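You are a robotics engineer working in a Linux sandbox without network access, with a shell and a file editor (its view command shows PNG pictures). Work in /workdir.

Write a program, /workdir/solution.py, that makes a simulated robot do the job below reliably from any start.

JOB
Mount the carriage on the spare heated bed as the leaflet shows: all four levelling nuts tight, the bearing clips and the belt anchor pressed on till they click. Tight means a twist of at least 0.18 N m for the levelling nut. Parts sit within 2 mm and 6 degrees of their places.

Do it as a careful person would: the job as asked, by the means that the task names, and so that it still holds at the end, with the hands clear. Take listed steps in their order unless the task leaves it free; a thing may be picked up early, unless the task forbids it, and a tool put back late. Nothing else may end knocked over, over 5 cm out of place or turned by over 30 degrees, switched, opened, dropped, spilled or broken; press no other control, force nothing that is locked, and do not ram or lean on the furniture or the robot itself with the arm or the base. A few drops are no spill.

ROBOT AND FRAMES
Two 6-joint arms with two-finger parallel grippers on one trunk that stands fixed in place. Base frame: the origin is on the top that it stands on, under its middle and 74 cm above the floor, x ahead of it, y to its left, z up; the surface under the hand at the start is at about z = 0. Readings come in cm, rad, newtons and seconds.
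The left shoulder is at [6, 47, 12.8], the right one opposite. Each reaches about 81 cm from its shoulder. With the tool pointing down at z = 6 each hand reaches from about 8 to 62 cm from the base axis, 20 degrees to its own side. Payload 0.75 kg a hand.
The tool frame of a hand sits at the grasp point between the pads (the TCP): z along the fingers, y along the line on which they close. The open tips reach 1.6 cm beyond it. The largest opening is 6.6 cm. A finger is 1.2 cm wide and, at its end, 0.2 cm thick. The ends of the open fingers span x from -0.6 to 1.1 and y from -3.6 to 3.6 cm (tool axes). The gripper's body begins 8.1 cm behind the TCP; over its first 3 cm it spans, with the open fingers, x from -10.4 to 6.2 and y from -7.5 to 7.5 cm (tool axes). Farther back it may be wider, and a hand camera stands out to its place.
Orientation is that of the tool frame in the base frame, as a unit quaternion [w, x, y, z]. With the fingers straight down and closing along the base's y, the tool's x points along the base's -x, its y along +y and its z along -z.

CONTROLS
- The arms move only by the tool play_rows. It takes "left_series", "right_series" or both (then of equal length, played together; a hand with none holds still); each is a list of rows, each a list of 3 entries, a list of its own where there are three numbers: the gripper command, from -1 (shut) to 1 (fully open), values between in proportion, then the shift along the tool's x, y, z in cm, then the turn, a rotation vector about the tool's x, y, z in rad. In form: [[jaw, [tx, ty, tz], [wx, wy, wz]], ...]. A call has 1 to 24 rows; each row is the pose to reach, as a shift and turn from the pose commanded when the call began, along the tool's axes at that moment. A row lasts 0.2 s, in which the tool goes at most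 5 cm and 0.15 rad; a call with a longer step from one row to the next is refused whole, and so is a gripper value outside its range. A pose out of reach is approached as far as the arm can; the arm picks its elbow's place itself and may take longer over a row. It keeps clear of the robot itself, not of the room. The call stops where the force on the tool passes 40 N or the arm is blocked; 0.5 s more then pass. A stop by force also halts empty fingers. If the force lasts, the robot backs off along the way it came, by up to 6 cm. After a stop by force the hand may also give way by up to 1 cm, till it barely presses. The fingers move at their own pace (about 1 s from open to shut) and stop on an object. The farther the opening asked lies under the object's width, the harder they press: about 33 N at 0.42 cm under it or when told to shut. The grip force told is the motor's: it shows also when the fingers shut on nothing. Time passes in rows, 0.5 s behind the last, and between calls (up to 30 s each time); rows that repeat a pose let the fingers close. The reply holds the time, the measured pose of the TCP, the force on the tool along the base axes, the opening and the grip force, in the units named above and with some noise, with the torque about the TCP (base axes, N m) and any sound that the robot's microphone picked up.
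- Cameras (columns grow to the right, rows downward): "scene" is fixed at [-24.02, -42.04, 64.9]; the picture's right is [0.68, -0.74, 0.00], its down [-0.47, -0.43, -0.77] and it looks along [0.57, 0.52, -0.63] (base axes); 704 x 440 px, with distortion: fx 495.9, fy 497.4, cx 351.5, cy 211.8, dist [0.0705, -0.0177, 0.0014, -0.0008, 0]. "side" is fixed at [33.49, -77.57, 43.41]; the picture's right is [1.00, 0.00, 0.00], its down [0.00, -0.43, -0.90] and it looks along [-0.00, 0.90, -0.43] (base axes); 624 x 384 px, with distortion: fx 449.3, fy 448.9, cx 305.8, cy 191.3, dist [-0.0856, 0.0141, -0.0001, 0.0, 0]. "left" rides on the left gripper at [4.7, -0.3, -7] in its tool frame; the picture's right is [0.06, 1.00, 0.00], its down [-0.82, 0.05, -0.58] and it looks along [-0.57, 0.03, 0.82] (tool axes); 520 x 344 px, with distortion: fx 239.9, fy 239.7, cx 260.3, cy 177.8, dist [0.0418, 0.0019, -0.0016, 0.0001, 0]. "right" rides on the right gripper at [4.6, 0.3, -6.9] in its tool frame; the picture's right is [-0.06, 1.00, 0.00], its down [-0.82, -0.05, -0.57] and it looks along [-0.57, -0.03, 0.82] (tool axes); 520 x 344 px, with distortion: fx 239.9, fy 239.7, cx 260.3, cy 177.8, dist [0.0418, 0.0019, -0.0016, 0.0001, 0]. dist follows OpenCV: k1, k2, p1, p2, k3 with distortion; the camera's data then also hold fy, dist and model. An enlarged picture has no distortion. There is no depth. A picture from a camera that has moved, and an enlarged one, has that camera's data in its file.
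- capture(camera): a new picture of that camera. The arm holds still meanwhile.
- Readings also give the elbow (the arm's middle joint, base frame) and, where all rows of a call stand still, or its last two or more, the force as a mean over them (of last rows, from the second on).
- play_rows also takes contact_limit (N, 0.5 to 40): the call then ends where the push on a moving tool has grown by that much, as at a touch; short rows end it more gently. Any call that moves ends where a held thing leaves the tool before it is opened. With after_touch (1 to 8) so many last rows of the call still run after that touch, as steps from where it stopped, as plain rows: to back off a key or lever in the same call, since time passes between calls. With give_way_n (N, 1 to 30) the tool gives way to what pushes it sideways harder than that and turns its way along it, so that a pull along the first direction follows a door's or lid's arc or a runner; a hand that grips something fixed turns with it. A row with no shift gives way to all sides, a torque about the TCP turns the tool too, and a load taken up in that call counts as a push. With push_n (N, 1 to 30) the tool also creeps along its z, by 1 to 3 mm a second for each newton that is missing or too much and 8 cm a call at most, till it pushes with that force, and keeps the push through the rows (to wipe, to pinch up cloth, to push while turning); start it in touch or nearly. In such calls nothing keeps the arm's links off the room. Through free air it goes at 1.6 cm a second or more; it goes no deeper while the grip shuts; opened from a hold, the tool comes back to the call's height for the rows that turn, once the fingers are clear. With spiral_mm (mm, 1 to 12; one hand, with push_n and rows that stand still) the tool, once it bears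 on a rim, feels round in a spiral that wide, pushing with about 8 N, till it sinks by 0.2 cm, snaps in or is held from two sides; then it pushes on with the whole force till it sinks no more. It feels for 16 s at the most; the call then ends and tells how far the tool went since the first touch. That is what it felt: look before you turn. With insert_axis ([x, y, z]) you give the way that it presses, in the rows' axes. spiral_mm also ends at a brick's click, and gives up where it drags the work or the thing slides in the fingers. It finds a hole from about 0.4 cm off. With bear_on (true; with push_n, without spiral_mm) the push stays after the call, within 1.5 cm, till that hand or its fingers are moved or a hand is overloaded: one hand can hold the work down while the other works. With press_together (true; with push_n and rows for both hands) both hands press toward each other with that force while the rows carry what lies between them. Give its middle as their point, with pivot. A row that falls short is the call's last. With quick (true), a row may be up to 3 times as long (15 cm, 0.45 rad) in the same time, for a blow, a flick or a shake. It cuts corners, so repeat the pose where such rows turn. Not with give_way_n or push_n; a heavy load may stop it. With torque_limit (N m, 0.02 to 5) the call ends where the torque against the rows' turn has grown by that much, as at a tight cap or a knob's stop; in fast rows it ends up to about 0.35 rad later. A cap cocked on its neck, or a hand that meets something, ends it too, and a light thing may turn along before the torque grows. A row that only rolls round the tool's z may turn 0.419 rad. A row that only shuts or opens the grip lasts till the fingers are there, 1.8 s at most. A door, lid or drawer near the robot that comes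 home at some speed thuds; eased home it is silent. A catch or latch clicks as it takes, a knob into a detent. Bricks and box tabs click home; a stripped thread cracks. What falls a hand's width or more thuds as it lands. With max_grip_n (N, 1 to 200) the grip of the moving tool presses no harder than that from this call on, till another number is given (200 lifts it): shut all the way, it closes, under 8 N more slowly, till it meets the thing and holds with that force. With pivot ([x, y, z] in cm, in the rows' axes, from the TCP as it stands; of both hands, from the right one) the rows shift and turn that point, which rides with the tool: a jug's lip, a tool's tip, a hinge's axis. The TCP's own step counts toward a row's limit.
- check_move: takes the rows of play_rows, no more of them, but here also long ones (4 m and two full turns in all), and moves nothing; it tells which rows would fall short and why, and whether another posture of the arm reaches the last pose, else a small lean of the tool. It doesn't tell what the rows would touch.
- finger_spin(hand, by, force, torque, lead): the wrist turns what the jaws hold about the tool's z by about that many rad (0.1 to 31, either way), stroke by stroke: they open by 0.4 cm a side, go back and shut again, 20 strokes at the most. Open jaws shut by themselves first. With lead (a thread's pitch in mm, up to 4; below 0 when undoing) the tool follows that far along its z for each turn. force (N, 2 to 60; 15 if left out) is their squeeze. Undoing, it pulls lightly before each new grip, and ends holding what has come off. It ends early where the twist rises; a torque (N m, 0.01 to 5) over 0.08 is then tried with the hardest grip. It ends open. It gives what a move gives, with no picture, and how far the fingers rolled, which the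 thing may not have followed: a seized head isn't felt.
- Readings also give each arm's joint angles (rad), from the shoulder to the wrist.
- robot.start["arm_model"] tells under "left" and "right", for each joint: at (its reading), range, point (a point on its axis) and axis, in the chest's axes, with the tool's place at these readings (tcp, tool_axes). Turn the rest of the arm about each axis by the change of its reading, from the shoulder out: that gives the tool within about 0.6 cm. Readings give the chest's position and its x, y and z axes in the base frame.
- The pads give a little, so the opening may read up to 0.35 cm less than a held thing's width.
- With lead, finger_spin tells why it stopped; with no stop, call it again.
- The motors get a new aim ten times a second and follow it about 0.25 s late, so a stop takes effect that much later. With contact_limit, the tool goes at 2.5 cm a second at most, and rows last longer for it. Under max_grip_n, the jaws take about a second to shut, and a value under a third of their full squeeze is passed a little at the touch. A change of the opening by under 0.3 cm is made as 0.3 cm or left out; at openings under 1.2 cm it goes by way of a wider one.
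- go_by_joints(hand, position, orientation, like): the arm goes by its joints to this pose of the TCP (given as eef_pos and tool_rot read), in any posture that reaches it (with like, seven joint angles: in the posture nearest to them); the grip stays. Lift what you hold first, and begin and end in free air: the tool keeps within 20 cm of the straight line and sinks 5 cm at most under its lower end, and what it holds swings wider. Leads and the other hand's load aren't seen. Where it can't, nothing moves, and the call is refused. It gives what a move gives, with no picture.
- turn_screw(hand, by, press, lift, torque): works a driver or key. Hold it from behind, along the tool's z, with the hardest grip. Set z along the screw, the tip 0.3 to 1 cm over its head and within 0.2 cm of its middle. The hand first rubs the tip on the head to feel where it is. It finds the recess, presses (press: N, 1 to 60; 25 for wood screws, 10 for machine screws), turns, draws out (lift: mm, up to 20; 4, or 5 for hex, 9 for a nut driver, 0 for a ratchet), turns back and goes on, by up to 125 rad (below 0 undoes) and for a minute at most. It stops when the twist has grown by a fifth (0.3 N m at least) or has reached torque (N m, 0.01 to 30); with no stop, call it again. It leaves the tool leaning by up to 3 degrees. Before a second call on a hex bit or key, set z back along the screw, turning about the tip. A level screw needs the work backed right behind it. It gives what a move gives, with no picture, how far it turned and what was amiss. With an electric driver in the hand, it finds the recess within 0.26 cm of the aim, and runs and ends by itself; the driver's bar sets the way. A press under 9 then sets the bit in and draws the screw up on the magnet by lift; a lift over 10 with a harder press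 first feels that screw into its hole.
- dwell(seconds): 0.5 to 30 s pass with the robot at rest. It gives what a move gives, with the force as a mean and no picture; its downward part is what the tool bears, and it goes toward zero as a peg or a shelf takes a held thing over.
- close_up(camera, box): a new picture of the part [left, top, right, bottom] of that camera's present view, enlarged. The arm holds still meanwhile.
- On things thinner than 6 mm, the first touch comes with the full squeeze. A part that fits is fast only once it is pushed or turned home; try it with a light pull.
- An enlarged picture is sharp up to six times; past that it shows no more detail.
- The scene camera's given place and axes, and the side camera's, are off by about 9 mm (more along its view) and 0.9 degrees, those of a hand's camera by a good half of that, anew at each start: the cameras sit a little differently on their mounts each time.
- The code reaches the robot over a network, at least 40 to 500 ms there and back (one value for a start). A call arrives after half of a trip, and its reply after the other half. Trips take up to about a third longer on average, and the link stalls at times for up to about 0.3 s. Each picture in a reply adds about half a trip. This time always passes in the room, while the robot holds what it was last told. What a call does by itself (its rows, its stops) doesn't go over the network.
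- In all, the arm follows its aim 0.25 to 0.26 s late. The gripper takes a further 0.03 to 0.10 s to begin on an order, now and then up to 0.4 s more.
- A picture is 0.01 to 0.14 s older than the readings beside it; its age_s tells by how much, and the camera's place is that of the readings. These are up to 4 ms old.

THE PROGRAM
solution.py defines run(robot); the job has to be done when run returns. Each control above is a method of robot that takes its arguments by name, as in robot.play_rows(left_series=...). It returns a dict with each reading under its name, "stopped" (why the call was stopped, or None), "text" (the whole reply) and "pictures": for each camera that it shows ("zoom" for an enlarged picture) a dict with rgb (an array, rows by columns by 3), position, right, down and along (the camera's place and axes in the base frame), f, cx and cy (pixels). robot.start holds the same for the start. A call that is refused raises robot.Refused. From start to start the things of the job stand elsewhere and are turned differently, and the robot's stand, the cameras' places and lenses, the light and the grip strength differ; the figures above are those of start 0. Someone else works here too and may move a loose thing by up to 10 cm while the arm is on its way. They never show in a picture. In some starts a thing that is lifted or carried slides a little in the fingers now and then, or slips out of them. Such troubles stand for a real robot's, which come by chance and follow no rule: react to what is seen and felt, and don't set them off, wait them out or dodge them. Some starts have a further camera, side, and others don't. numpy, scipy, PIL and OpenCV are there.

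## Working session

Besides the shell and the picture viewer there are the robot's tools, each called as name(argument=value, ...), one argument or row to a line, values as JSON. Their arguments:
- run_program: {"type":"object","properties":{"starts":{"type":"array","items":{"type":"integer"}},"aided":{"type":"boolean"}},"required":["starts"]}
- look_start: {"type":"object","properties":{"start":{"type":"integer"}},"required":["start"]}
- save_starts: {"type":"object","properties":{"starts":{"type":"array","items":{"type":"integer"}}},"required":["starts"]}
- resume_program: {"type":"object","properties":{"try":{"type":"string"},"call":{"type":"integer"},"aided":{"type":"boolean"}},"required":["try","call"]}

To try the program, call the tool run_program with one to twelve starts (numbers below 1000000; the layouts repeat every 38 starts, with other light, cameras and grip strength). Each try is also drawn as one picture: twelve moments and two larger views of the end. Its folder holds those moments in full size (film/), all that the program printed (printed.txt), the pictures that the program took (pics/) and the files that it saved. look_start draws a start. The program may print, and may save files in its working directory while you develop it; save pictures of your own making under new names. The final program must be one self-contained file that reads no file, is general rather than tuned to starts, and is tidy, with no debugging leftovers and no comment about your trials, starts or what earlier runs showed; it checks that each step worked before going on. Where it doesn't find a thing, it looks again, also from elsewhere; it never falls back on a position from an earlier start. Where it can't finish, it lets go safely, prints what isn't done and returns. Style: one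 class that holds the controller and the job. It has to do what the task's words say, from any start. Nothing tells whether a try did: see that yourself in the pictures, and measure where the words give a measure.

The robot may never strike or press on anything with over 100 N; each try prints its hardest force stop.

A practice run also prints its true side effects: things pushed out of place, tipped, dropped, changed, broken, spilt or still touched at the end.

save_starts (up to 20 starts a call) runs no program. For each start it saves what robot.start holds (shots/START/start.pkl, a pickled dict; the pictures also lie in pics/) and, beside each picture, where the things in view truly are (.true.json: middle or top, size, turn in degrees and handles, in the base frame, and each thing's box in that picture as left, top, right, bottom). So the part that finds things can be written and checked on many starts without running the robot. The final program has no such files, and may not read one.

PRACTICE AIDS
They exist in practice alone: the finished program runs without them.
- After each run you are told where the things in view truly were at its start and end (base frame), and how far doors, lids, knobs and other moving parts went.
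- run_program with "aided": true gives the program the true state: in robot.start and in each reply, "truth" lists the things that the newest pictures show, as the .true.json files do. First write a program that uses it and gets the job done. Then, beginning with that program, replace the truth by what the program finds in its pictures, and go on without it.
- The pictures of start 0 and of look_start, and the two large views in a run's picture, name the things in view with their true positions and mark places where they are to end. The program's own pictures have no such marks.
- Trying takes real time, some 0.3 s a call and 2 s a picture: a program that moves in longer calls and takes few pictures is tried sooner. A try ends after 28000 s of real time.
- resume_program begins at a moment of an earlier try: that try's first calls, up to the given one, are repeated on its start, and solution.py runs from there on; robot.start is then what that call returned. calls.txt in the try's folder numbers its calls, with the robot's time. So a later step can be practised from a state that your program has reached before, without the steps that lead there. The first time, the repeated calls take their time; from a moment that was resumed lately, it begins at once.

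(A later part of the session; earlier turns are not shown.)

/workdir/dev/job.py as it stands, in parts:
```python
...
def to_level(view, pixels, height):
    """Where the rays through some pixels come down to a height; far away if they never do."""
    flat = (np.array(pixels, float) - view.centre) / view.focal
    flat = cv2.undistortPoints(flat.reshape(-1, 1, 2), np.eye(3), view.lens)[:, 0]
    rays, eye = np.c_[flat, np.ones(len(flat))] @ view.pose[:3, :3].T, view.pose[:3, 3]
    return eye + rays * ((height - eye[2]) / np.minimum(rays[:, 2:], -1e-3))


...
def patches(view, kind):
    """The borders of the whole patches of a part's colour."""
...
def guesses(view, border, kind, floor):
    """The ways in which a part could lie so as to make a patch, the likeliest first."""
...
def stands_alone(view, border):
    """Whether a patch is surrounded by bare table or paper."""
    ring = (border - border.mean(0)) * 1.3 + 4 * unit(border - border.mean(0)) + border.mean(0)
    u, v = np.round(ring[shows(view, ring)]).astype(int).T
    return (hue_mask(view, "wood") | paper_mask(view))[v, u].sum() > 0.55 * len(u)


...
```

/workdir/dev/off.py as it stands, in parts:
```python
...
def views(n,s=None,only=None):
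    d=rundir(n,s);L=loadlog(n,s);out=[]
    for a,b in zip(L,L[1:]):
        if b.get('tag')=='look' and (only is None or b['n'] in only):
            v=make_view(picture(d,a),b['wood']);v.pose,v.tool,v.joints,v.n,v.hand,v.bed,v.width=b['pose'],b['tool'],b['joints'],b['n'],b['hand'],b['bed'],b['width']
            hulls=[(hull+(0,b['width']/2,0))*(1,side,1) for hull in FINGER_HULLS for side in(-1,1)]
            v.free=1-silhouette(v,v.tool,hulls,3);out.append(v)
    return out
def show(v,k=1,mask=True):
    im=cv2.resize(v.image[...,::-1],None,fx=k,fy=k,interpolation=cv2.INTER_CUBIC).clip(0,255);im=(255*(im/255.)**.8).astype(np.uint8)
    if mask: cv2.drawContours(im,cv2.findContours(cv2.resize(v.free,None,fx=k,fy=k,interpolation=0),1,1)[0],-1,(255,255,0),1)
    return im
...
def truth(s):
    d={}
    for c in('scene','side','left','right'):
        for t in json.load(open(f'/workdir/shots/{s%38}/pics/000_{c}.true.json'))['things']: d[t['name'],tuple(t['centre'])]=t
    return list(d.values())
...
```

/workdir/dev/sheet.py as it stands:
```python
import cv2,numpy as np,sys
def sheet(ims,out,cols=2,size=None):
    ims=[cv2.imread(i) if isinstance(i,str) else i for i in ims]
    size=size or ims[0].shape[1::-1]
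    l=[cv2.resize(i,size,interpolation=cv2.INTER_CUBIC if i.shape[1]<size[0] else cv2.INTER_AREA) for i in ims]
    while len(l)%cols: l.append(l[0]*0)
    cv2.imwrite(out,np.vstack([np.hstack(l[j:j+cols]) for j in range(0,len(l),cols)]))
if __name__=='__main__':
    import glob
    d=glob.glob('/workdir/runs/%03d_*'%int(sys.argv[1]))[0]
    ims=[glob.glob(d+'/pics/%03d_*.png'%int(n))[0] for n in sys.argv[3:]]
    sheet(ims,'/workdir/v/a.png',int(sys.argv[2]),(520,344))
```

```bash
cd /workdir; cat src/d_control.py
```

```text
# ------------------------------------------------------------------- controller and the job

# How far an arm may be from its drawing: joint zeros, camera seat, and the height and lean of its foot.
ARM_SPREAD = np.r_[0.02, 0.01, 0.01, 0.05, 0.05, 0.08, [1.0] * 3, [0.008] * 3, 0.1, 0.1, 0.1, 0.003, 0.003]
TRAVEL_HEIGHT = 10
JAW_GAP = 1.3
LEANS = (0, 10, -10, 20, -20, 30, -30, 38, -38, 45, -45)
# A part that has tipped over is taken at this lean, and set down leaning the other way.
RIGHTING_LEAN = 38
# In a tight place the jaws may be turned and tipped by so many degrees from a part's faces; it then follows them.
SKEWS = list(product((0, 15, -15), (0, 12, -12)))
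ANY_TURN, HALF_TURN = np.arange(0, 360, 15) * DEG, (0, np.pi)
# For each part: the grip that fits it (its spins and leans, the fingertips' height on the part, and where along
# the pads it sits), the turns that leave it the same, the share of its outline that a good fit explains, the
# heights over its seat at which it begins to go in and at which it is surely in, its play there in x and y, and
# whether it snaps on or else how far off its seat a picture may show it.
KINDS = {
    "spacer": Record(spins=(), leans=LEANS[:5], height=0.6, pad=0.3, turns=ANY_TURN, score=0.5,
                     entry=3.6, inside=3.1, play=(0.1, 0.1), snaps=False, leeway=(0.4, 0.4, 0.4)),
    "carriage": Record(spins=(0, 180), leans=(0,), height=0.12, pad=0.35, turns=HALF_TURN, score=0.6,
                       entry=1.8, inside=1.47, play=(0.1, 0.1), snaps=False, leeway=(0.4, 0.4, 0.3)),
    "nut": Record(spins=(), leans=LEANS[:5], height=0.3, pad=0.3, turns=ANY_TURN, score=0.5,
                  entry=1.4, inside=1.07, play=(0.1, 0.1), snaps=False),
    "bearing": Record(spins=(0, 180), leans=LEANS[:3], height=0.65, pad=0.3, turns=HALF_TURN, score=0.55,
                      entry=0.4, inside=0.18, play=(0.3, 0.06), snaps=False, leeway=(0.25, 0.16, 0.2)),
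    "clip": Record(spins=(90, 270), leans=(0,), height=0.8, pad=0.3, turns=HALF_TURN, score=0.6,
                   entry=0.6, inside=0.3, play=(0.2, 0.05), snaps=True),
    "anchor": Record(spins=(0, 90, 180, 270), leans=(0,), height=0.9, pad=0.3, turns=HALF_TURN, score=0.6,
                     entry=0.9, inside=0.3, play=(0.07, 0.07), snaps=True),
}
PLATE_HEIGHT = 2.2
# The steps of the leaflet: each kind of part with its seats in the bed's frame.
STEPS = {"spacer": [shift(x, y) for x, y in STUDS], "carriage": [shift(z=PLATE_HEIGHT)],
         "nut": [shift(x, y, PLATE_HEIGHT) for x, y in STUDS],
         "bearing": [shift(x, y, PLATE_HEIGHT) for x, y in CRADLES],
         "clip": [shift(x, y, PLATE_HEIGHT) for x, y in CRADLES], "anchor": [shift(z=PLATE_HEIGHT)]}
JOINT_STIFFNESS, WRIST_STIFFNESS, WRIST_FRICTION = 295, 13.3, 0.055
# With the elbow bent less than this, the arm wanders up and down by itself.
STEADY_ELBOW = 0.8
# Its rounded edges make a held clip look so much farther from the camera's side of the hand than it is.
CLIP_BIAS = 0.06
NUT_OPENING, ROLL, TWIST = 5.0, 2.7, 0.31


class Assembler:
    """Drives the two arms and does the job."""

    def __init__(self, robot):
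        self.robot = robot
        self.state = robot.start
        self.pictures = robot.start["pictures"]
        self.wood = {name: wood_chroma(picture) for name, picture in self.pictures.items()}
        self.arms = {hand: Record(errors=np.zeros(len(ARM_SPREAD)), command=None, opening=FULL_OPENING,
                                  held=None, fingers=None, sightings=[]) for hand in SIDE}
        self.bed = None
        self.far_edge = np.full(len(GRID), 50.0)
        self.parts = []
        self.mounted = []
        self.bare = None
        self.clicks = 0
        self.surveys = 0
        self.failures = []

    # ---- readings and calibrated kinematics

    def call(self, control, **arguments):
        reply = getattr(self.robot, control)(**arguments)
        if "left_joint angles" in reply:
            self.state = reply
        self.clicks += any(sound in str(reply.get("heard")) for sound in ("snap", "click"))
        return reply

    def joints(self, hand):
        """The joint readings, refined with the finer reading of the tool's place."""
        joints = np.array(self.state[hand + "_joint angles"])[[0, 1, 3, 4, 5, 6]]
        places = forward(hand, joints + 1e-5 * np.eye(7, 6))[:, :3, 3]
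        return joints + 1e-5 * (self.state[hand + "_eef_pos"] - places[6]) @ np.linalg.pinv(places[:6] - places[6])

    def width(self, hand):
        return self.state[hand + "_gripper_width"]

    @staticmethod
    def foot(hand, errors):
        return shift(6, 47 * SIDE[hand]) @ twist(np.r_[errors[12:], 0]) @ shift(-6, -47 * SIDE[hand])

    def tool(self, hand, joints=None, errors=None):
        """The true pose of the tool at some joint readings."""
        joints = self.joints(hand) if joints is None else joints
        errors = self.arms[hand].errors if errors is None else errors
        return self.foot(hand, errors) @ forward(hand, joints + errors[:6])

    def mount(self, hand, errors=None):
        errors = self.arms[hand].errors if errors is None else errors
        return CAMERA_MOUNT[hand] @ twist(errors[6:12])

    def solve(self, hand, tool, roll=None):
        """The joint readings at which the tool truly has a pose, or None if it is out of reach.

        Coming from a given roll, the wrist stays at the end of its range rather than jump to the other end.
        """
        errors = self.arms[hand].errors
        joints = inverse(hand, inv(self.foot(hand, errors)) @ tool)
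        if joints is None:
            return None
        joints = joints - errors[:6]
        if roll is not None:
            joints[5] = np.clip(np.unwrap([roll, joints[5]])[1], *0.999 * JOINT_RANGE[:, 5])
        inside = (joints > JOINT_RANGE[0]).all() and (joints < JOINT_RANGE[1]).all()
        return joints if inside and arm_is_clear(hand, joints) else None

    # ---- motion

    def slack(self, hand, joints):
        held = self.arms[hand].held
        return joint_slack(hand, joints, 0.22 if held and held.kind == "carriage" else 0)

    def resync(self, hand):
        """Makes the arm's command known again after a call that has changed it by itself."""
        arm, joints = self.arms[hand], self.joints(hand)
        arm.command = joints - np.mean(self.slack(hand, joints), 0)
        target = forward(hand, arm.command)
        try:
            self.call("go_by_joints", hand=hand, position=target[:3, 3].tolist(),
                      orientation=np.roll(Rotation.from_matrix(target[:3, :3]).as_quat(), 1).tolist(),
                      like=self.state[hand + "_joint angles"])
        except self.robot.Refused:
            arm.command = joints

    def send(self, hand, commands):
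        """Plays joint commands as rows. Returns the last reply; a stop ends the series."""
        arm, dense = self.arms[hand], []
        for before, after in zip([arm.command] + commands, commands):
            for count in range(int(np.abs(after - before).max() / 0.15) + 1, 200):
                between = np.linspace(before, after, count + 1)
                steps = untwist(inv(forward(hand, between[:-1])) @ forward(hand, between[1:]))
                if length(steps[:, :3]).max() < 4.5 and length(steps[:, 3:]).max() < 0.14:
                    break
            dense += list(between[1:])
        for batch in np.array_split(np.array(dense), (len(dense) + 19) // 20):
            steps = untwist(inv(forward(hand, arm.command)) @ forward(hand, batch))
            reply = self.play(hand, steps, batch[-1])
            if reply["stopped"]:
                break
        return reply

    def play(self, hand, steps, command, **limits):
        """Plays shifts and turns that end at a joint command."""
        arm = self.arms[hand]
        jaw = float(np.clip(2 * arm.opening / FULL_OPENING - 1, -1, 1))
        rows = [[jaw, step[:3], step[3:]] for step in steps.tolist()]
        reply = self.call("play_rows", **{hand + "_series": rows}, **limits)
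        arm.command = command
        if reply["stopped"] or "out of reach" in reply["text"]:
            self.resync(hand)
        if arm.held and self.width(hand) < arm.held.width - 0.5:
            raise InterruptedError(f"the {arm.held.kind} has slipped out of the {hand} hand")
        return reply

    def roll(self, hand, angle, pace=0.41, **limits):
        """Rolls the tool about its own axis to an angle, clockwise from the middle of its range."""
        command = self.arms[hand].command
        way = angle + SIDE[hand] * command[5]
        shares = np.r_[np.linspace(0, 1, int(abs(way) / pace) + 2)[1:], 1]
        steps = np.outer(shares, (0, 0, 0, 0, 0, way))
        return self.play(hand, steps, np.r_[command[:5], -SIDE[hand] * angle], **limits)

    def follow(self, hand, path):
        """Drives the joints through a path of readings, leading each by its friction."""
        arm, here = self.arms[hand], self.joints(hand)
        moving = np.abs(np.array(path) - here).max(0) > 4e-4
        lag, commands, previous = here - arm.command, [], here
        for joints in path:
            rising, falling = self.slack(hand, joints)
            if np.abs(joints - here).max() < 0.1:
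                rising, falling = np.minimum(rising, lag), np.maximum(falling, lag)
            step = (joints - previous) * moving
            lag = np.where(step > 0, rising, np.where(step < 0, falling, lag))
            commands += [] if commands else [here - lag]
            commands.append(joints - lag)
            previous = joints
        self.send(hand, commands)

    @staticmethod
    def eased(rows):
        """Shares of a way that takes about so many rows, beginning and ending gently."""
        time = np.linspace(0, 1, int(1.3 * rows) + 3)[1:]
        return time - 0.7 * np.sin(2 * np.pi * time) / (2 * np.pi)

    def line(self, hand, target, speed=12):
        """Moves the tool straight to a true pose, as far as the arm reaches."""
        start = self.tool(hand)
        step = untwist(inv(start) @ target)
        rows = max(length(step[:3]) / (0.2 * speed), length(step[3:]) / 0.1)
        path = [self.joints(hand)]
        for share in self.eased(rows):
            joints = self.solve(hand, start @ twist(share * step), path[-1][5])
            path += [] if joints is None else [joints]
        if len(path) > 1:
            self.follow(hand, path[1:])

    def swing(self, hand, goal):
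        """Moves by the joints to a set of readings."""
        here = self.joints(hand)
        rows = np.abs((goal - here) / (0.07, 0.07, 0.09, 0.11, 0.11, 0.11)).max()
        self.follow(hand, [here + share * (goal - here) for share in self.eased(rows)])

    def relax(self, hand):
        """Puts each joint's command in the middle of its friction, where the joint doesn't creep."""
        joints = self.joints(hand)
        goal = joints - np.mean(self.slack(hand, joints), 0)
        self.send(hand, list(np.linspace(self.arms[hand].command, goal, 4)[1:]))

    def radius(self, hand):
        return length(self.tool(hand)[:2, 3] - shoulder(hand)[:2])

    def sink(self, hand, depth):
        """Lowers or lifts the tool a little by the shoulder alone, which gives the cleanest path."""
        arm, joints = self.arms[hand], self.joints(hand)
        goal = arm.command.copy()
        goal[1] = joints[1] + depth / self.radius(hand) - self.slack(hand, joints)[int(depth < 0)][1]
        self.send(hand, list(np.linspace(arm.command, goal, 5)[1:]))

    def hover(self, hand, tool, height):
        """Goes to where the shoulder alone can lower the tool by a height into a pose."""
        joints = self.solve(hand, tool)
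        if joints is not None:
            self.line(hand, self.tool(hand, joints - SHOULDER * height / self.radius(hand)), speed=6)
            self.relax(hand)

    def trim(self, hand, offset, goal, tolerance, twist_tolerance):
        """Steers the wrist until a frame on the tool, lowered by the shoulder, would land on a goal."""
        def miss(joints):
            for _ in range(2):
                joints = joints + SHOULDER * ((self.tool(hand, joints) @ offset)[2, 3] - goal[2, 3]) / radius
            landed = self.tool(hand, joints) @ offset
            return np.r_[goal[:2, 3] - landed[:2, 3], heading(goal @ inv(landed))]

        radius = self.radius(hand)
        for attempt in range(10):
            joints = self.joints(hand)
            error = miss(joints)
            self.say('  trim', error * [1, 1, 57])
            if max(length(error[:2]) / tolerance, abs(error[2]) / twist_tolerance) < 1 + attempt / 10:
                break
            step = -np.linalg.solve(jacobian(miss, joints)[:, 3:], error)
            command = self.arms[hand].command + np.r_[0, 0, 0, step] * (1 if length(error[:2]) > 0.15 else 0.7)
            command[3:] = np.clip(command, *JOINT_RANGE)[3:]
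            # The robot ignores very small changes, so the shoulder makes a detour within its friction.
            self.send(hand, [command - 0.005 * SHOULDER, command] * 2)

    def feel_down(self, hand, offset, height, step=0.25):
        """Lowers a frame on the tool to a height, or until it meets something. Tells how far above it stays."""
        def above():
            return (self.tool(hand) @ offset)[2, 3] - height

        self.sink(hand, max(above() - 2 * step, 0.1))
        pressed, softness = 0, max(1, (self.radius(hand) / 46) ** 2)
        while above() > 0.05 and pressed < softness * (0.3 if above() < 3 * step else 0.6):
            before, way = above(), min(step, above() + 0.05)
            command = self.arms[hand].command + SHOULDER * way / self.radius(hand)
            self.send(hand, [command] * 2)
            pressed = max(0, pressed + way - before + above())
            self.say('  feel %.2f %.2f' % (above(), pressed), (self.tool(hand) @ offset)[:2, 3], self.state[hand + '_wrist_force'])
        return above()

    def press(self, hand, force):
        """Pushes straight down with about a force (N), to which the shoulder and the elbow each give their share."""
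        arm, joints = self.arms[hand], self.joints(hand)
        rising, falling = self.slack(hand, joints)
        goal = joints - (rising + (falling - rising) * (1 - SHOULDER) / 2)
        goal += joint_torques(hand, joints, [(5, (0, 0, -force), TIP)]) / JOINT_STIFFNESS
        goal = np.where((0, 1, 1, 0, 0, 0), goal, arm.command)
        self.send(hand, list(np.linspace(arm.command, goal, 4)[1:]) + [goal])

    def clearance(self, tool, opening, blocks=()):
        """Least room between the hand and the table, the trunk, the leaflets and some blocks."""
        points = hand_points(opening)
        margin = np.clip(-0.12 * points[:, 2], 0, 1)
        points = apply(tool, points)
        x, y, z = points.T
        trunk_radius = np.interp(z, (4, 7, 11, 13, 40), (5.1, 4.3, 3.5, 2.3, 7))
        trunk = np.hypot(x + 0.35 * np.maximum(z - 11, 0), y) - trunk_radius
        gaps = [z + 0.3, trunk, np.maximum((np.interp(y, GRID, self.far_edge) - x) * 0.9 + z * 0.43, z - 30)]
        for frame, half, radius, top in blocks:
            local = apply(inv(frame), points)
            gaps.append(np.maximum(beside(local, half) - radius, local[:, 2] - top))
        return (np.min(gaps, 0) - margin).min()

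    def travel(self, hand, target):
        """Goes to a pose by way of a height at which the hand passes over everything."""
        arm, goal = self.arms[hand], self.raised(hand, target, 0)
        for other in SIDE.keys() - {hand}:
            if self.tool(other)[1, 3] * SIDE[other] < 42 and target[1, 3] * SIDE[hand] < 46:
                self.park(other)
        ends = [self.tool(hand), target]
        for height in range(TRAVEL_HEIGHT, 34, 4):
            ways = [self.raised(hand, end, height) for end in ends]
            tools = self.tool(hand, np.linspace(*ways, 15))
            if min(min(self.clearance(tool, arm.opening), tool[2, 3] - 8.5) for tool in tools[1:-1]) > 0.5:
                break
        if ends[0][2, 3] < height - 0.5:
            self.line(hand, self.tool(hand, ways[0]), speed=18)
        self.swing(hand, ways[1])
        if length(ways[1] - goal) > 1e-3:
            self.line(hand, self.tool(hand, goal), speed=18)

    def raised(self, hand, tool, height):
        """Joint readings for a pose lifted to a height, drawn toward the shoulder as far as need be."""
        inward = unit(shoulder(hand)[:2] - tool[:2, 3])
        for distance in np.arange(0, 30, 0.5):
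            joints = self.solve(hand, shift(*distance * inward, max(0, height - tool[2, 3])) @ tool)
            if joints is not None:
                return joints
        return self.joints(hand)

    def park(self, hand):
        self.travel(hand, shift(34, 47 * SIDE[hand], 20) @ DOWN)

    # ---- pictures

    def look(self, hand, at=None, zoom=1):
        """A picture from a hand, with the camera's calibrated pose; enlarged round a point if one is given."""
        camera = self.tool(hand) @ self.mount(hand)
        if zoom == 1:
            picture = self.call("capture", camera=hand)["pictures"][hand]
        else:
            whole = make_view(self.pictures[hand], self.wood[hand])
            whole.pose, size = camera, np.array(whole.free.shape[::-1])
            corner = np.clip(project(whole, np.eye(4), at) - size / zoom / 2, 0, size - size / zoom)
            area = np.r_[corner, corner + size / zoom].astype(int).tolist()
            picture = self.call("close_up", camera=hand, box=area)["pictures"]["zoom"]
        view = make_view(picture, self.wood[hand])
        view.pose, view.tool, view.joints = camera, self.tool(hand), self.joints(hand)
        hulls = [(hull + (0, self.width(hand) / 2, 0)) * (1, side, 1) for hull in FINGER_HULLS for side in (-1, 1)]
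        view.free = 1 - silhouette(view, view.tool, hulls, 3)
        return view

    def viewpoint(self, hand, point, distance, spin=0.0, lean=0.0, way=0.0):
        """A clear tool pose that points at a place from a distance, leaning as little as it must, or None."""
        swing = np.arctan2(*(point - shoulder(hand))[1::-1])
        for out, extra in product(sorted(np.arange(-25, 56, 5) * DEG, key=abs), (0, 0.5, -0.5, 1.2, -1.2)):
            tool = (shift(*point) @ turn(Z, swing) @ turn(Y, -out) @ turn(Z, way) @ turn(Y, -lean)
                    @ turn(Z, spin - swing + extra - way) @ DOWN @ shift(z=-distance))
            if self.solve(hand, tool) is not None and self.clearance(tool, FULL_OPENING) > 1:
                return tool
        return None

    def look_at(self, hand, place, distance, spin=0.0, short=0):
        """Goes and takes a picture of a place, pointing so far short of it. Gives None if the hand can't get there."""
        tool = self.viewpoint(hand, apply(shift(*place[:2]) @ turn(Z, spin), (-short, 0, 0)), distance, spin)
        if tool is None:
            return None
        self.travel(hand, tool)
        return self.look(hand)

    # ---- calibration

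    def see_fingers(self, hand):
        """Measures where the camera sits on the hand from the outline of the open fingers."""
        view = self.look(hand)
        view.free[:] = 1
        fit = track(view, lambda frame: finger_marks(self.width(hand), (inv(frame) @ view.pose)[:3, 3]),
                    view.tool, [1] * 3 + [0.008] * 3, (28, 20, 12, 6, 3, 2))
        if fit.score > 0.7:
            arm = self.arms[hand]
            arm.fingers = Record(seen=inv(view.pose) @ fit.pose, weights=self.whitening(fit.information, 0.005))
            arm.errors[6:12] = untwist(inv(arm.fingers.seen @ CAMERA_MOUNT[hand]))

    @staticmethod
    def whitening(information, floor, noise=0):
        """Weights that turn the error of a fitted pose into numbers of about one."""
        spread = inv(information / 2 + 1e-6 * np.eye(6)) + np.diag([floor] * 3 + [floor / 30] * 3) ** 2 + noise
        return np.linalg.cholesky(inv(spread)).T

    def see_bed(self, hand):
        """Adds a measurement of the bed from where the hand is to its calibration."""
        def apart(joints):
            return untwist(inv(self.tool(hand, joints) @ self.mount(hand) @ seen) @ fit.pose)

        view = self.look(hand)
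        fit = fit_bed(view, self.bed)
        if fit:
            seen = inv(view.pose) @ fit.pose
            wobble = 7e-4 * jacobian(apart, view.joints)
            weights = self.whitening(fit.information, 0.01, wobble @ wobble.T)
            self.arms[hand].sightings.append((view.joints, seen, weights))

    def adjust(self):
        """Fits both arms' errors and the bed's place to all that the cameras have measured."""
        def unpack(scaled):
            bed = shift(*scaled[:2] * 3) @ self.bed @ turn(Z, scaled[2] * 0.1)
            return bed, dict(zip(SIDE, scaled[3:].reshape(2, -1) * ARM_SPREAD))

        def misses(scaled):
            bed, errors = unpack(scaled)
            out = [scaled]
            for hand, arm in self.arms.items():
                mount = self.mount(hand, errors[hand])
                if arm.fingers:
                    out.append(arm.fingers.weights @ untwist(inv(mount @ arm.fingers.seen)))
                if arm.sightings:
                    joints, seen, weights = map(np.array, zip(*arm.sightings))
                    apart = untwist(inv(self.tool(hand, joints, errors[hand]) @ mount @ seen) @ bed)
                    out.append(np.einsum("nij,nj->ni", weights, apart).ravel())
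            return np.concatenate(out)

        start = np.concatenate([np.zeros(3)] + [arm.errors / ARM_SPREAD for arm in self.arms.values()])
        start = least_squares(misses, start, max_nfev=6).x
        self.bed, errors = unpack(least_squares(misses, start, loss="soft_l1", f_scale=2, max_nfev=30).x)
        for hand, arm in self.arms.items():
            arm.errors = errors[hand]

    def find_bed(self):
        """Finds the bed with the left hand: where the first pictures show red, or else here and there on the table."""
        views = [make_view(picture, self.wood[name]) for name, picture in self.pictures.items()]
        places = [guess[:2, 3] for view in views for guess in red_places(view)[:1]]
        places = [place for place in places if length(place - shoulder("left")[:2]) < 65]
        for place, spin in product(places + list(product((32, 22, 42), (10, 25, -5))), (0, -0.8)):
            for _ in range(2):
                view = self.look_at("left", place, 23, spin, 7)
                reds = red_places(view) if view else []
                fits = [fit for fit in (fit_bed(view, guess) for guess in reds) if fit and tilt(fit.pose) < 0.2]
                if fits:
                    bed = max(fits, key=lambda fit: fit.count).pose
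                    self.bed = shift(*bed[:2, 3], BED_HEIGHT) @ turn(Z, heading(bed) % np.pi)
                    self.far_edge[:] = self.bed[0, 3] + 18
                    return
                if not reds:
                    break
                place = reds[0][:2, 3]
        raise RuntimeError("the bed was not found")

    def calibrate(self, hand):
        arm = self.arms[hand]
        for k, spin in enumerate([0, 0.9, 1.7, 2.5, -2.5, -1.7, -0.9, 0.2, 1.3, 2.1, -2.1, -1.3, -0.4, 0.5]):
            if len(arm.sightings) >= 8 and arm.fingers:
                return
            distance, spin = (13, 19)[k % 2], spin + np.arctan2(*(self.bed[:3, 3] - shoulder(hand))[1::-1])
            tool = self.viewpoint(hand, self.bed[:3, 3], distance, spin)
            aim = self.bed[:3, 3] + (0 if tool is None else 4 * tool[:3, 0] * (1, 1, 0))
            tool = self.viewpoint(hand, aim, distance, spin, 0.2, 2.4 * k)
            if tool is None:
                continue
            self.travel(hand, tool)
            if not arm.fingers:
                self.see_fingers(hand)
            self.see_bed(hand)
            if len(arm.sightings) == 2:
                self.adjust()
        if len(arm.sightings) < 5:
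            raise RuntimeError(f"the {hand} arm could not be calibrated on the bed")
```

```bash
cd /workdir; cat src/g_place.py; cat dev/off.py; head -c 2500 runs/046_start153/dev.txt
```

```text
    def engage(self, hand, seat):
        """Brings the held part into its seat, and presses it on if it snaps. Gives the seat's pose, or None."""
        held = self.arms[hand].held
        kind, clicks = KINDS[held.kind], self.clicks
        place = self.best_turn(hand, held.kind, held.offset, self.bed @ seat)
        if place is None:
            return None
        seat, level = inv(self.bed) @ place, kind.entry
        if held.rest is CARRIAGE:
            self.carry_level(hand, self.tool(hand) @ held.offset, place @ shift(z=level + 2))
        else:
            self.travel(hand, place @ shift(z=level + 2.2) @ inv(held.offset))
        work = self.gauge(hand, self.bed, (1,))
        self.hover(hand, work @ seat @ shift(z=level) @ inv(held.offset), 0.8)
        # The odds of where the seat truly is, as seen from where the pictures put it. Each miss lowers them there.
        offsets = np.array(list(product(np.arange(-0.4, 0.41, 0.02), repeat=2)))
        bias = CLIP_BIAS * (held.kind == "clip") * inv(held.offset)[:2, 0]
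        odds = (1 + (length(offsets + bias) / 0.12) ** 2) ** -1.5
        for _ in range(14):
            work = self.gauge(hand, work)
            place = work @ seat @ shift(*offsets[odds.argmax()])
            self.trim(hand, held.offset, place @ shift(z=level), 0.04, 0.1 if held.rest.round else 0.005)
            height = self.feel_down(hand, held.offset, place[2, 3] + kind.inside - 0.12) + kind.inside - 0.12
            self.say('stop %.2f' % height, offsets[odds.argmax()], self.tool(hand)[:3, :3].T @ ((self.tool(hand) @ held.offset)[:3, 3] - (work @ seat)[:3, 3]))
            if height < kind.inside and (not kind.snaps or self.snap_on(hand, clicks)):
                return work @ seat
            landed = (inv(work @ seat) @ self.tool(hand) @ held.offset)[:2, 3]
            play = kind.play[::-1] if height > kind.entry + 0.1 else kind.play
            odds *= 1 - 0.8 * np.exp(-length((offsets - landed) / play) ** 2)
            level = np.clip(height, kind.entry - 0.15, kind.entry + 0.3)
            self.sink(hand, min(height - level, 0) - 0.55)
            self.relax(hand)
        self.line(hand, shift(z=3) @ self.tool(hand), speed=6)
        return None

    def snap_on(self, hand, clicks):
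        """Presses the held part harder and harder. Tells whether more than so many clicks have been heard by then."""
        for force in (10, 16, 22, 27, 31, 34):
            if self.clicks == clicks:
                self.press(hand, force)
                self.say('press', force, (self.tool(hand) @ self.arms[hand].held.offset)[:3, 3], self.state[hand + '_wrist_force'], self.clicks - clicks)
        self.relax(hand)
        return self.clicks > clicks

    def level_tips(self, hand, low, high):
        """Brings the open fingertips between two heights."""
        for _ in range(6):
            height = apply(self.tool(hand), TIP)[2]
            if low < height < high:
                return
            if height > high:
                self.feel_down(hand, shift(*TIP), high - 0.15, 0.15)
            else:
                self.sink(hand, height - min(high, low + 0.4))
            self.relax(hand)

    def grip_nut(self, hand, nut, place):
        """Takes a new hold of a nut on its stud, with the wrist wound back. Gives the nut's pose, or None."""
        for _ in range(6):
            self.set_jaws(hand, NUT_OPENING)
            plate = self.bed[2, 3] + PLATE_HEIGHT + (0.3 if self.joints(hand)[2] > STEADY_ELBOW else 0.7)
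            self.level_tips(hand, plate, plate + 4)
            if abs(self.joints(hand)[5] - SIDE[hand] * ROLL) > 0.05:
                self.roll(hand, -ROLL)
            view = self.look(hand, place[:3, 3], 2)
            seen = self.sight(view, nut, place)
            if seen is None:
                nearby = Record(kind="nut", rest=nut.rest, pose=place)
                place = nearby.pose if self.refit(view, nearby) else place
                continue
            place = shift(*seen[:3, 3])
            goal = shift(*seen[:2, 3], seen[2, 3] + 0.4) @ turn(Z, heading(self.tool(hand))) @ turn(X, np.pi)
            self.trim(hand, shift(0.28, 0, TIP[2]), goal, 0.1, 0.1)
            self.level_tips(hand, seen[2, 3] + 0.25, seen[2, 3] + 0.6)
            self.set_jaws(hand, 0)
            self.say('  grip', (inv(self.tool(hand)) @ place)[:3, 3], self.width(hand))
            if 3 < self.width(hand) < 3.5 and 0.17 < apply(self.tool(hand), TIP)[2] - seen[2, 3] < 0.68:
                return place
        return None

    def tighten(self, hand, place):
        """Turns a gripped nut on in small steps, up to TWIST. Gives the greatest twist that it has taken.

        A twist doesn't count if the fingertips have come so low that they may have caught on the carriage.
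        """
        twists = []
        for angle in np.arange(0.12, 1.3, 0.12):
            self.roll(hand, angle - ROLL, 0.07)
            torque = self.send(hand, [self.arms[hand].command] * 4)[hand + "_wrist_torque"][2]
            lag = abs(self.joints(hand)[5] - self.arms[hand].command[5])
            twists.append((torque + WRIST_STIFFNESS * lag) / 2 - WRIST_FRICTION)
            if twists[-1] > TWIST or twists[-1] < max(twists) - 0.2 or self.width(hand) < 3.1:
                break
        self.say('tighten', np.array(twists), torque, lag, self.width(hand), apply(self.tool(hand), TIP)[2] - place[2, 3])
        return max(twists) if apply(self.tool(hand), TIP)[2] > place[2, 3] + 0.1 else 0

    def screw_down(self, nut):
        """Screws a nut tight with the hand that is less stretched there. Tells whether it is on its stud."""
        place = self.bed @ nut.pose @ shift(z=0.4)
        tools = [place @ grip.tool for grip in self.grips("nut", nut.rest, True) if grip.style[0] == 0]
        options = [(hand, self.solve(hand, tool), tool) for hand, tool in product(SIDE, tools)]
        hand, _, tool = max((option for option in options if option[1] is not None),
                            key=lambda option: option[1][2] + SIDE[option[0]] * option[1][5] / 10)
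        for _ in range(3):
            self.arms[hand].opening = NUT_OPENING
            self.travel(hand, shift(z=2.5) @ tool)
            self.hover(hand, tool, 1.2)
            if self.wind(hand, nut, place):
                return True
            if self.misfit(hand, nut) is None:
                return False
        raise RuntimeError("a nut stays loose on its stud")

    def wind(self, hand, nut, place):
        """Turns a nut down its stud, stroke by stroke, and lets it go. Tells whether it is tight."""
        seated, twist, lowest = False, 0, None
        for stroke in range(24):
            place = self.grip_nut(hand, nut, place)
            if place is None:
                break
            if lowest is not None and place[2, 3] > lowest[2, 3] + 0.3:
                place = self.reseat_bed(hand, place, lowest @ turn(Z, 2.4 * stroke) @ shift(0.1))
                continue
            lowest = place
            if seated:
                twist = self.tighten(hand, place)
                seated = twist > 0.1
                if twist > TWIST:
                    break
            else:
                # A light push keeps the turning hand from lifting the bed out of its nest.
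                self.press(hand, 1.5)
                reply = self.roll(hand, ROLL, torque_limit=0.12)
                seated = "torque" in (reply["stopped"] or "")
                self.say('stroke', seated, (inv(self.tool(hand)) @ place)[:3, 3], self.joints(hand)[5].round(2), self.width(hand), reply[hand + '_wrist_torque'])
                self.relax(hand)
        self.let_go(hand)
        return twist > TWIST

    def reseat_bed(self, hand, place, home):
        """Guides a bed that rides on the rim of its nest back in, by a gripped nut. Gives the nut's new pose."""
        offset = inv(self.tool(hand)) @ place
        self.say('RIDING', place[:3, 3] - home[:3, 3])
        self.sink(hand, -0.15)
        self.trim(hand, offset, shift(*home[:2, 3], (self.tool(hand) @ offset)[2, 3]), 0.05, 0.1)
        self.feel_down(hand, offset, home[2, 3] - 0.1)
        self.relax(hand)
        return shift(*(self.tool(hand) @ offset)[:3, 3])

    def sight(self, view, part, place):
        """Where a picture shows a part that should be on the work at about a place, or None."""
        others = [solid for other in self.mounted for solid in moved(inv(part.pose) @ other.pose, other.rest.solids)]
        body = shape(part.rest.solids, others + moved(inv(part.pose), SOLIDS["bed"]))
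        # A bearing that has caught on a stop of its cradle shows that by its slant.
        turns = (0.15, 0.001, 0.01) if part.kind == "bearing" else (0.03, 0.03, 0.03)
        fit = max((track_part(view, part.kind, body, place, (0.3, 0.3, 0.15, *turns), reaches)
                   for reaches in ((4, 3, 2), (14, 8, 4, 2))), key=lambda fit: fit.count)
        self.say('sight', part.kind, '%.2f/%d' % (fit.score, fit.count), untwist(inv(self.bed @ part.pose) @ fit.pose) * [1, 1, 1, 57, 57, 57])
        found = fit.score > 0.7 * KINDS[part.kind].score and length(fit.pose[:3, 3] - place[:3, 3]) < 0.7
        return fit.pose if found else None

    def misfit(self, hand, part):
        """The shift and turn of a part from its seat, seen against the work round it; None if it isn't there."""
        seat = self.bed @ part.pose
        for zoom in (1, 1, 1) if part.rest is CARRIAGE else (1.5, 2.5, 1):
            view = self.look(hand, seat[:3, 3], zoom)
            around = Record(**{**vars(view), "free": view.free & ~silhouette(view, seat, part.rest.hulls, 8)})
            work = track_shape(around, self.work_shape(part.kind), self.bed, (0.3, 0.3, 0.15, 0.01, 0.01, 0.01),
                               (10, 6, 3, 2))
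            place = (work.pose if work.score > 0.5 else self.bed) @ part.pose
            seen = self.sight(view, part, place)
            if seen is not None:
                error = untwist(inv(place) @ seen)
                self.say('misfit', part.kind, '%.2f/%d' % (work.score, work.count), error * [1, 1, 1, 57, 57, 57])
                return error
            self.line(hand, shift(z=1) @ self.tool(hand) @ turn(Z, 0.3))
        return None

    def make_fast(self, hand, part):
        """Tells whether a part that has been let go sits as it should: a nut tight, and any other in its place."""
        if part.kind == "nut":
            return self.screw_down(part)
        if KINDS[part.kind].snaps:
            return True
        error = self.misfit(hand, part)
        return (error is not None and (np.abs(error[:3]) < KINDS[part.kind].leeway).all()
                and tilt(twist(error)) < 3.3 * DEG)

    def fit_part(self, hand, seat):
        """Puts the held part in its seat. Tells whether it sits there; if not, it goes back on the table."""
        held = self.arms[hand].held
        place = self.engage(hand, seat)
        if place is not None:
            if held.kind in ("spacer", "carriage"):
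                self.line(hand, place @ shift(z=0.5) @ inv(held.offset), speed=4)
            if held.kind in ("carriage", "nut"):
                self.feel_down(hand, held.offset, place[2, 3] - 0.3)
            self.relax(hand)
            self.let_go(hand)
            part = Record(kind=held.kind, rest=held.rest, pose=seat)
            if self.make_fast(hand, part):
                self.say('== fitted', held.kind)
                self.mounted.append(part)
                return True
            self.say('AMISS', held.kind)
            part.pose, held.grip.tool, held.grip.skew = place, inv(held.offset), np.eye(4)
            if held.kind == "nut" or not self.grasp(hand, part, held.grip):
                self.look_for(hand, part)
                return False
            self.arms[hand].held.origin = held.origin
        self.say('SET ASIDE', held.kind)
        self.put_down(hand, {})
        return False

    # ---- the job

    def mount_part(self, kind, seat):
        for _ in range(6):
            try:
                if self.fit_part(self.fetch(kind, seat), seat):
                    return
            except InterruptedError as slip:
                self.say('SLIP', slip)
                hand = next(hand for hand, arm in self.arms.items() if arm.held)
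                part = Record(kind=kind, pose=self.tool(hand) @ self.arms[hand].held.offset)
                self.let_go(hand)
                self.look_for(hand, part)
        raise RuntimeError(f"a {kind} could not be fitted")

    def prepare(self):
        """Calibrates both arms and finds the parts."""
        for hand in SIDE:
            self.resync(hand)
        self.park("right")
        self.find_bed()
        views = []
        for hand in SIDE:
            self.calibrate(hand)
            self.adjust()
            views += self.survey(hand)
            if hand == "left":
                self.find_carriage()
        self.take_stock(views)
        self.say(self.bed[:3, 3], [(p.kind[:2], *p.pose[:2, 3].round(1).tolist()) for p in self.parts])

    def clear_hands(self):
        """Sets down what the hands still hold, and takes them out of the way."""
        for hand, arm in sorted(self.arms.items(), key=lambda item: self.tool(item[0])[2, 3]):
            try:
                if arm.held:
                    self.line(hand, shift(z=3) @ self.tool(hand), speed=6)
                    self.put_down(hand, {})
                elif self.width(hand) > arm.opening + 0.5:
                    self.let_go(hand)
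                self.park(hand)
            except (InterruptedError, self.robot.Refused) as trouble:
                arm.held = None
                print(f"The {hand} hand could not be cleared: {trouble}")

    def work(self):
        """Does the whole job, or as much of it as can be done, and ends with the hands clear."""
        try:
            self.prepare()
            for kind, seats in STEPS.items():
                for seat in seats:
                    self.mount_part(kind, seat)
        except (RuntimeError, ValueError, self.robot.Refused) as trouble:
            self.say(traceback.format_exc())
            missing = [kind for kind, seats in STEPS.items() for _ in seats][len(self.mounted):]
            print(f"Not done: {trouble}. Still to be mounted: {', '.join(missing)}.")
        self.clear_hands()
import sys,os,glob,pickle,json; os.chdir('/workdir'); sys.path.insert(0,'/workdir/dev')
from job import *
from sheet import sheet
np.set_printoptions(precision=2,suppress=True,linewidth=200)
def rundir(n,s=None): return glob.glob('/workdir/runs/%03d_start%s*'%(n,'' if s is None else s))[0] if s is None else '/workdir/runs/%03d_start%d'%(n,s)
def loadlog(n,s=None):
    d=rundir(n,s);L=pickle.load(open(d+'/log.pkl','rb'));F=sorted([f for f in glob.glob(d+'/pics/*.png') if not os.path.basename(f).startswith('000')],key=lambda f:int(os.path.basename(f).split('_')[0]))
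    E=[e for e in L if e.get('r',{}).get('pictures')]
    for e,f in zip(E[::-1],F[::-1]): e['file']=f
    return L
def picture(d,e):
    (c,p),=e['r']['pictures'].items();p=dict(p);p['rgb']=cv2.imread(e['file'])[...,::-1];return p
def views(n,s=None,only=None):
    d=rundir(n,s);L=loadlog(n,s);out=[]
    for a,b in zip(L,L[1:]):
        if b.get('tag')=='look' and (only is None or b['n'] in only):
            v=make_view(picture(d,a),b['wood']);v.pose,v.tool,v.joints,v.n,v.hand,v.bed,v.width=b['pose'],b['tool'],b['joints'],b['n'],b['hand'],b['bed'],b['width']
            hulls=[(hull+(0,b['width']/2,0))*(1,side,1) for hull in FINGER_HULLS for side in(-1,1)]
            v.free=1-silhouette(v,v.tool,hulls,3);out.append(v)
    return out
def show(v,k=1,mask=True):
    im=cv2.resize(v.image[...,::-1],None,fx=k,fy=k,interpolation=cv2.INTER_CUBIC).clip(0,255);im=(255*(im/255.)**.8).astype(np.uint8)
    if mask: cv2.drawContours(im,cv2.findContours(cv2.resize(v.free,None,fx=k,fy=k,interpolation=0),1,1)[0],-1,(255,255,0),1)
    return im
def dots(im,v,fit,k):
    if fit.count:
        r=edge_errors(v,fit.pose,fit.edges)
        for p,e in zip(project(v,fit.pose,fit.edges.points),r): cv2.circle(im,tuple(np.round(((p+.5)*k-.5)*16).astype(int)),16,(0,255,0) if abs(e)<max(1,v.focal[0]/500) else (255,0,255),-1,cv2.LINE_AA,4)
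def hueim(v):
    hue_mask(v,'wood');c=np.array([(90,130,170),(120,0,255),(0,0,130),(0,255,255),(0,130,255),(255,0,0),(230,230,230),(0,0,0)],np.uint8)
    return c[v.hues]*v.free[...,None]
def truth(s):
    d={}
    for c in('scene','side','left','right'):
        for t in json.load(open(f'/workdir/shots/{s%38}/pics/000_{c}.true.json'))['things']: d[t['name'],tuple(t['centre'])]=t
    return list(d.values())
def fitsheet(n,s,calls,cols=2,k=1.5,out='/workdir/v/a.png',draw=True):
    L=loadlog(n,s);ims=[]
    for v in views(n,s,calls):
        im=show(v,k,False)
        for e in L:
            if draw and e.get('tag')=='fit' and e['view']==v.n: dots(im,v,Record(**e),k)
        cv2.putText(im,'%d '%v.n+' '.join('%.2f/%d'%(e['score'],e['count']) for e in L if e.get('tag')=='fit' and e['view']==v.n)[:70],(5,20),0,.6,(255,255,255),2)
        ims.append(im)
    sheet(ims,out,cols)
def wire(im,v,frame,solids,k,col=(0,255,0)):
    for base,way,m in solids:
        for ring in (base,base+way):
            P=np.concatenate([np.linspace(a,b,6) for a,b in zip(ring,np.roll(ring,-1,0))])
            cv2.polylines(im,[np.round(((project(v,frame,P)+.5)*k-.5)*16).astype(np.int32)],True,col,1,cv2.LINE_AA,4)
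def mock(bed,V=None):
    j=Assembler.__new__(Assembler);j.say=print;j.bed=bed;j.parts=[];j.mounted=[];j.far_edge=np.full(len(GRID),bed[0,3]+18)
    j.arms={h:Record(errors=np.zeros(len(ARM_SPREAD)),command=None,opening=6.6,held=None,fingers=None,sightings=[]) for h in SIDE}
    if V: j.take_stock(V)
    return j
[74 153s] [30.18 12.64  1.1 ] [('ca', 41.5, 37.0), ('cl', 46.3, -1.6), ('an', 44.8, 3.0), ('sp', 42.9, -2.1), ('be', 16.1, 10.7), ('be', 7.6, 13.9), ('sp', 33.5, -28.9), ('sp', 29.0, -2.4), ('nu', 21.8, -5.4), ('nu', 8.0, -11.1), ('be', 6.8, -15.6), ('be', 1.1, -7.5), ('cl', 27.1, -27.9), ('sp', 39.9, -15.7), ('nu', 42.8, -7.8), ('be', 39.1, -20.9), ('be', 38.0, -8.5), ('cl', 52.8, -19.8)]
[81 166s]   trim [ 0.07  0.03 -0.24]
[83 168s]   feel 0.18 0.00 [29.08 -2.37] [-1.6, -2.3, 0.9]
[84 169s]   feel 0.14 0.11 [29.01 -2.38] [-1.6, -3.1, 1.2]
[85 170s]   feel 0.11 0.23 [29.01 -2.39] [0.9, 2.0, 2.1]
[86 171s]   feel -0.26 0.01 [28.95 -2.49] [-1.9, -3.2, 0.6]
[90 177s] picked spacer [29.04 -2.36  0.  ] [0.31 0.05 2.33] 1.29 right (-10, 0) [0. 0. 0.] [-0.02 -0.12  0.04]
[95 185s] held 0.70
[95 185s] gauge 0.95/35 [ 0.05 -0.04  0.   -0.01  0.    0.04] [0.23 0.   2.57] [5.06 8.18]
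[98 187s] held 0.77
[98 187s] gauge 0.98/44 [ 0.01 -0.01  0.   -0.01  0.   -0.04] [0.25 0.01 2.55] [5.46 8.26]
[99 187s] held 0.51
[99 187s] gauge 1.00/108 [ 0.04 -0.02  0.   -0.01  0.   -0.03] [0.26 0.01 2.48] [4.86 7.77]
[99 187s]   trim [ 0.02  0.11 -0.43]
[100 189s]   trim [ 0.04  0.14 -0.45]
[101 191s]   trim [-0.06 -0.   -0.19]
[102 192s]   trim [-0.02  0.07 -0.03]
[103 194s]   trim [-0.01  0.08  0.08]
[104 195s]   trim [-0.05 -0.1   0.11]
[105 197s]   trim [-0.04 -0.09  0.11]
[106 198s]   trim [0.07 0.01 0.11]
[107 200s]   trim [ 0.04 -0.01  0.07]
[109 202s]   feel 0.50 0.25 [37.49  2.47] [-3.1, -5.2, 3.9]
[110 203s]   feel 0.49 0.49 [37.52  2.5 ] [-2.2, -2.8, 6.2]
[110 203s] stop 3.47 [0. 0.] [-0.49  0.03 -3.43]
[113 206s] held 0.73
[113 206s] gauge 0.93/38 [ 0.03 -0.04  0.   -0.01  0.    0.06] [0.2  0.01 2.64] [4.84 7.75]
[114 206s] held 0.47
[114 206s] gauge 0.79/88 [ 0.06 -0.06  0.   -0.01  0.01  0.07] [0.2  0.01 2.64] [4.84 7.75]
[114 206s]   trim [0.04 0.1  0.31]
[115 208s]   trim [0.11 0.08 0.19]
[116 209s]   trim [-0.01 -0.02  0.02]
[118 212s]   feel 0.33 0.15 [37.66  2.67] [0.5, 0.7, 7.1]
[119 213s]   feel 0.33 0.40 [37.67  2.68] [-5.1, -8.3, 3.3]
[120 214s]   feel 0.33 0.65 [37.68  2.69] [-2.3, -4.3, 7.5]
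[120 214s] stop 3.31 [0.02 0.02] [-0.65 -0.05 -3.25]
[123 217s] held 0.78
[123 217s] gauge 0.84/36 [ 0.   -0.03  0.   -0.01  0.    0.02] [0.21 0.01 2.6 ] [4.8  7.65]
[124 217s] held 0.52
[124 217s] gauge 0.96/95 [ 0.06 -0.03  0.   -0.01  0.01  0.05] [0.26 0.   2.48] [4.89 7.85]
[124 217s]   trim [-0.03  0.18 -0.51]
[125 219s]   trim [-0.13  0.04 -0.25]
[126 221s]   tr
```

```bash
cd /workdir; cat src/[a-z]_*.py > dev/job.py; grep -n "picked clip\|ASTRAY\|missed" runs/046_start153/dev.txt | tail -8 | cut -c1-200; cd dev; cat > t1.py <<'E'
from off import *
for t in truth(153):
    print(t['name'],t['centre'],t.get('turn'))
V=views(46,153,range(1663,1691))
print([v.n for v in V])
ims=[]
for v in V:
    im=show(v,1)
    for b in patches(v,'clip'):
        g=guesses(v,b,'clip',0)
        print(v.n,v.hand,to_level(v,[b.mean(0)],0.8)[0],len(b),stands_alone(v,b),[(round(x.share,2),x.rest.size) for x in g][:2])
        cv2.polylines(im,[b],True,(0,255,0),1)
    ims.append(im)
sheet(ims,'/workdir/v/a.png',3)
E
python t1.py
```

```text
750:[1523 2544s] picked clip [ 52.58 -19.9   -0.02] [ 0.3  -0.01  2.33] 2.79 right (0, 90) [0. 0. 0.] [-0.01 -0.01 -0.  ]
758:[1554 2595s] picked clip [16.11 -0.24 -0.  ] [ 0.26 -0.04  2.38] 2.79 left (0, 270) [0. 0. 0.] [ 0.04  0.04 -0.03]
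780:[1607 2692s] picked clip [46.72 -1.29 -0.01] [0.53 0.13 2.31] 2.75 right (-20, 270) [0. 0. 0.] [ 0.01 -0.14 -0.16]
789:[1639 2746s] picked clip [16.01 -0.43  0.01] [ 0.23 -0.05  2.32] 2.79 left (0, 90) [0. 0. 0.] [ 0.05  0.08 -0.08]
822:[1876 3240s] picked clip [ 27.13 -27.66  -0.12] [ 0.3  -0.2   2.27] 2.75 right (0, 90) [0. 0. 0.] [-0.18 -0.08 -0.06]
833:[1910 3296s] picked clip [16.15 -0.23 -0.01] [ 0.23 -0.06  2.43] 2.79 left (0, 270) [0. 0. 0.] [0.06 0.07 0.03]
bed carriage [41.1, 37.9, 1.3] None
silicone spacer [42.6, -1.7, 0.9] None
linear bearing [37.9, -8.1, 0.7] None
silicone spacer [39.9, -15.3, 0.9] None
linear bearing [16.4, 11.4, 0.7] None
silicone spacer [28.8, -2.1, 0.9] None
linear bearing [6.7, -15.5, 0.7] None
silicone spacer [33.6, -28.5, 0.9] None
linear bearing [39.2, -20.4, 0.7] None
levelling nut [8.2, -10.9, 0.5] None
levelling nut [10.2, 11.6, 0.5] None
levelling nut [22.1, -5.2, 0.5] None
levelling nut [42.6, -7.4, 0.5] None
bearing clip [52.6, -19.4, 1.0] None
bearing clip [46.4, -0.8, 1.0] None
bearing clip [27.2, -27.4, 1.0] None
[1667, 1669, 1671, 1675, 1677, 1682, 1684, 1686, 1688, 1690]
1669 left [23.13 23.33  0.8 ] 24 False []
1675 left [34.53  4.88  0.8 ] 109 False [(np.float64(0.8), array([2.88, 1.6 , 1.88])), (np.float64(0.75), array([2.88, 1.6 , 1.88]))]
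1675 left [26.88 16.67  0.8 ] 78 False [(np.float64(0.85), array([2.88, 1.6 , 1.88])), (np.float64(0.84), array([2.88, 1.6 , 1.88]))]
1682 right [30.82 21.52  0.8 ] 28 False [(np.float64(0.51), array([2.88, 1.6 , 1.88])), (np.float64(0.5), array([2.88, 1.6 , 1.88]))]
1682 right [ 22.09 -22.42   0.8 ] 18 True []
1682 right [ 19.91 -23.74   0.8 ] 53 True [(np.float64(0.37), array([2.88, 1.6 , 1.88])), (np.float64(0.36), array([1.88, 1.6 , 2.88]))]
1686 right [27.4  21.69  0.8 ] 27 False [(np.float64(0.53), array([1.88, 1.6 , 2.88])), (np.float64(0.52), array([1.88, 1.6 , 2.88]))]
1688 right [25.86 21.77  0.8 ] 27 False [(np.float64(0.52), array([1.88, 1.6 , 2.88])), (np.float64(0.51), array([1.88, 1.6 , 2.88]))]
1688 right [33.44  9.61  0.8 ] 32 False [(np.float64(0.47), array([1.88, 1.6 , 2.88])), (np.float64(0.47), array([1.88, 1.6 , 2.88]))]
```

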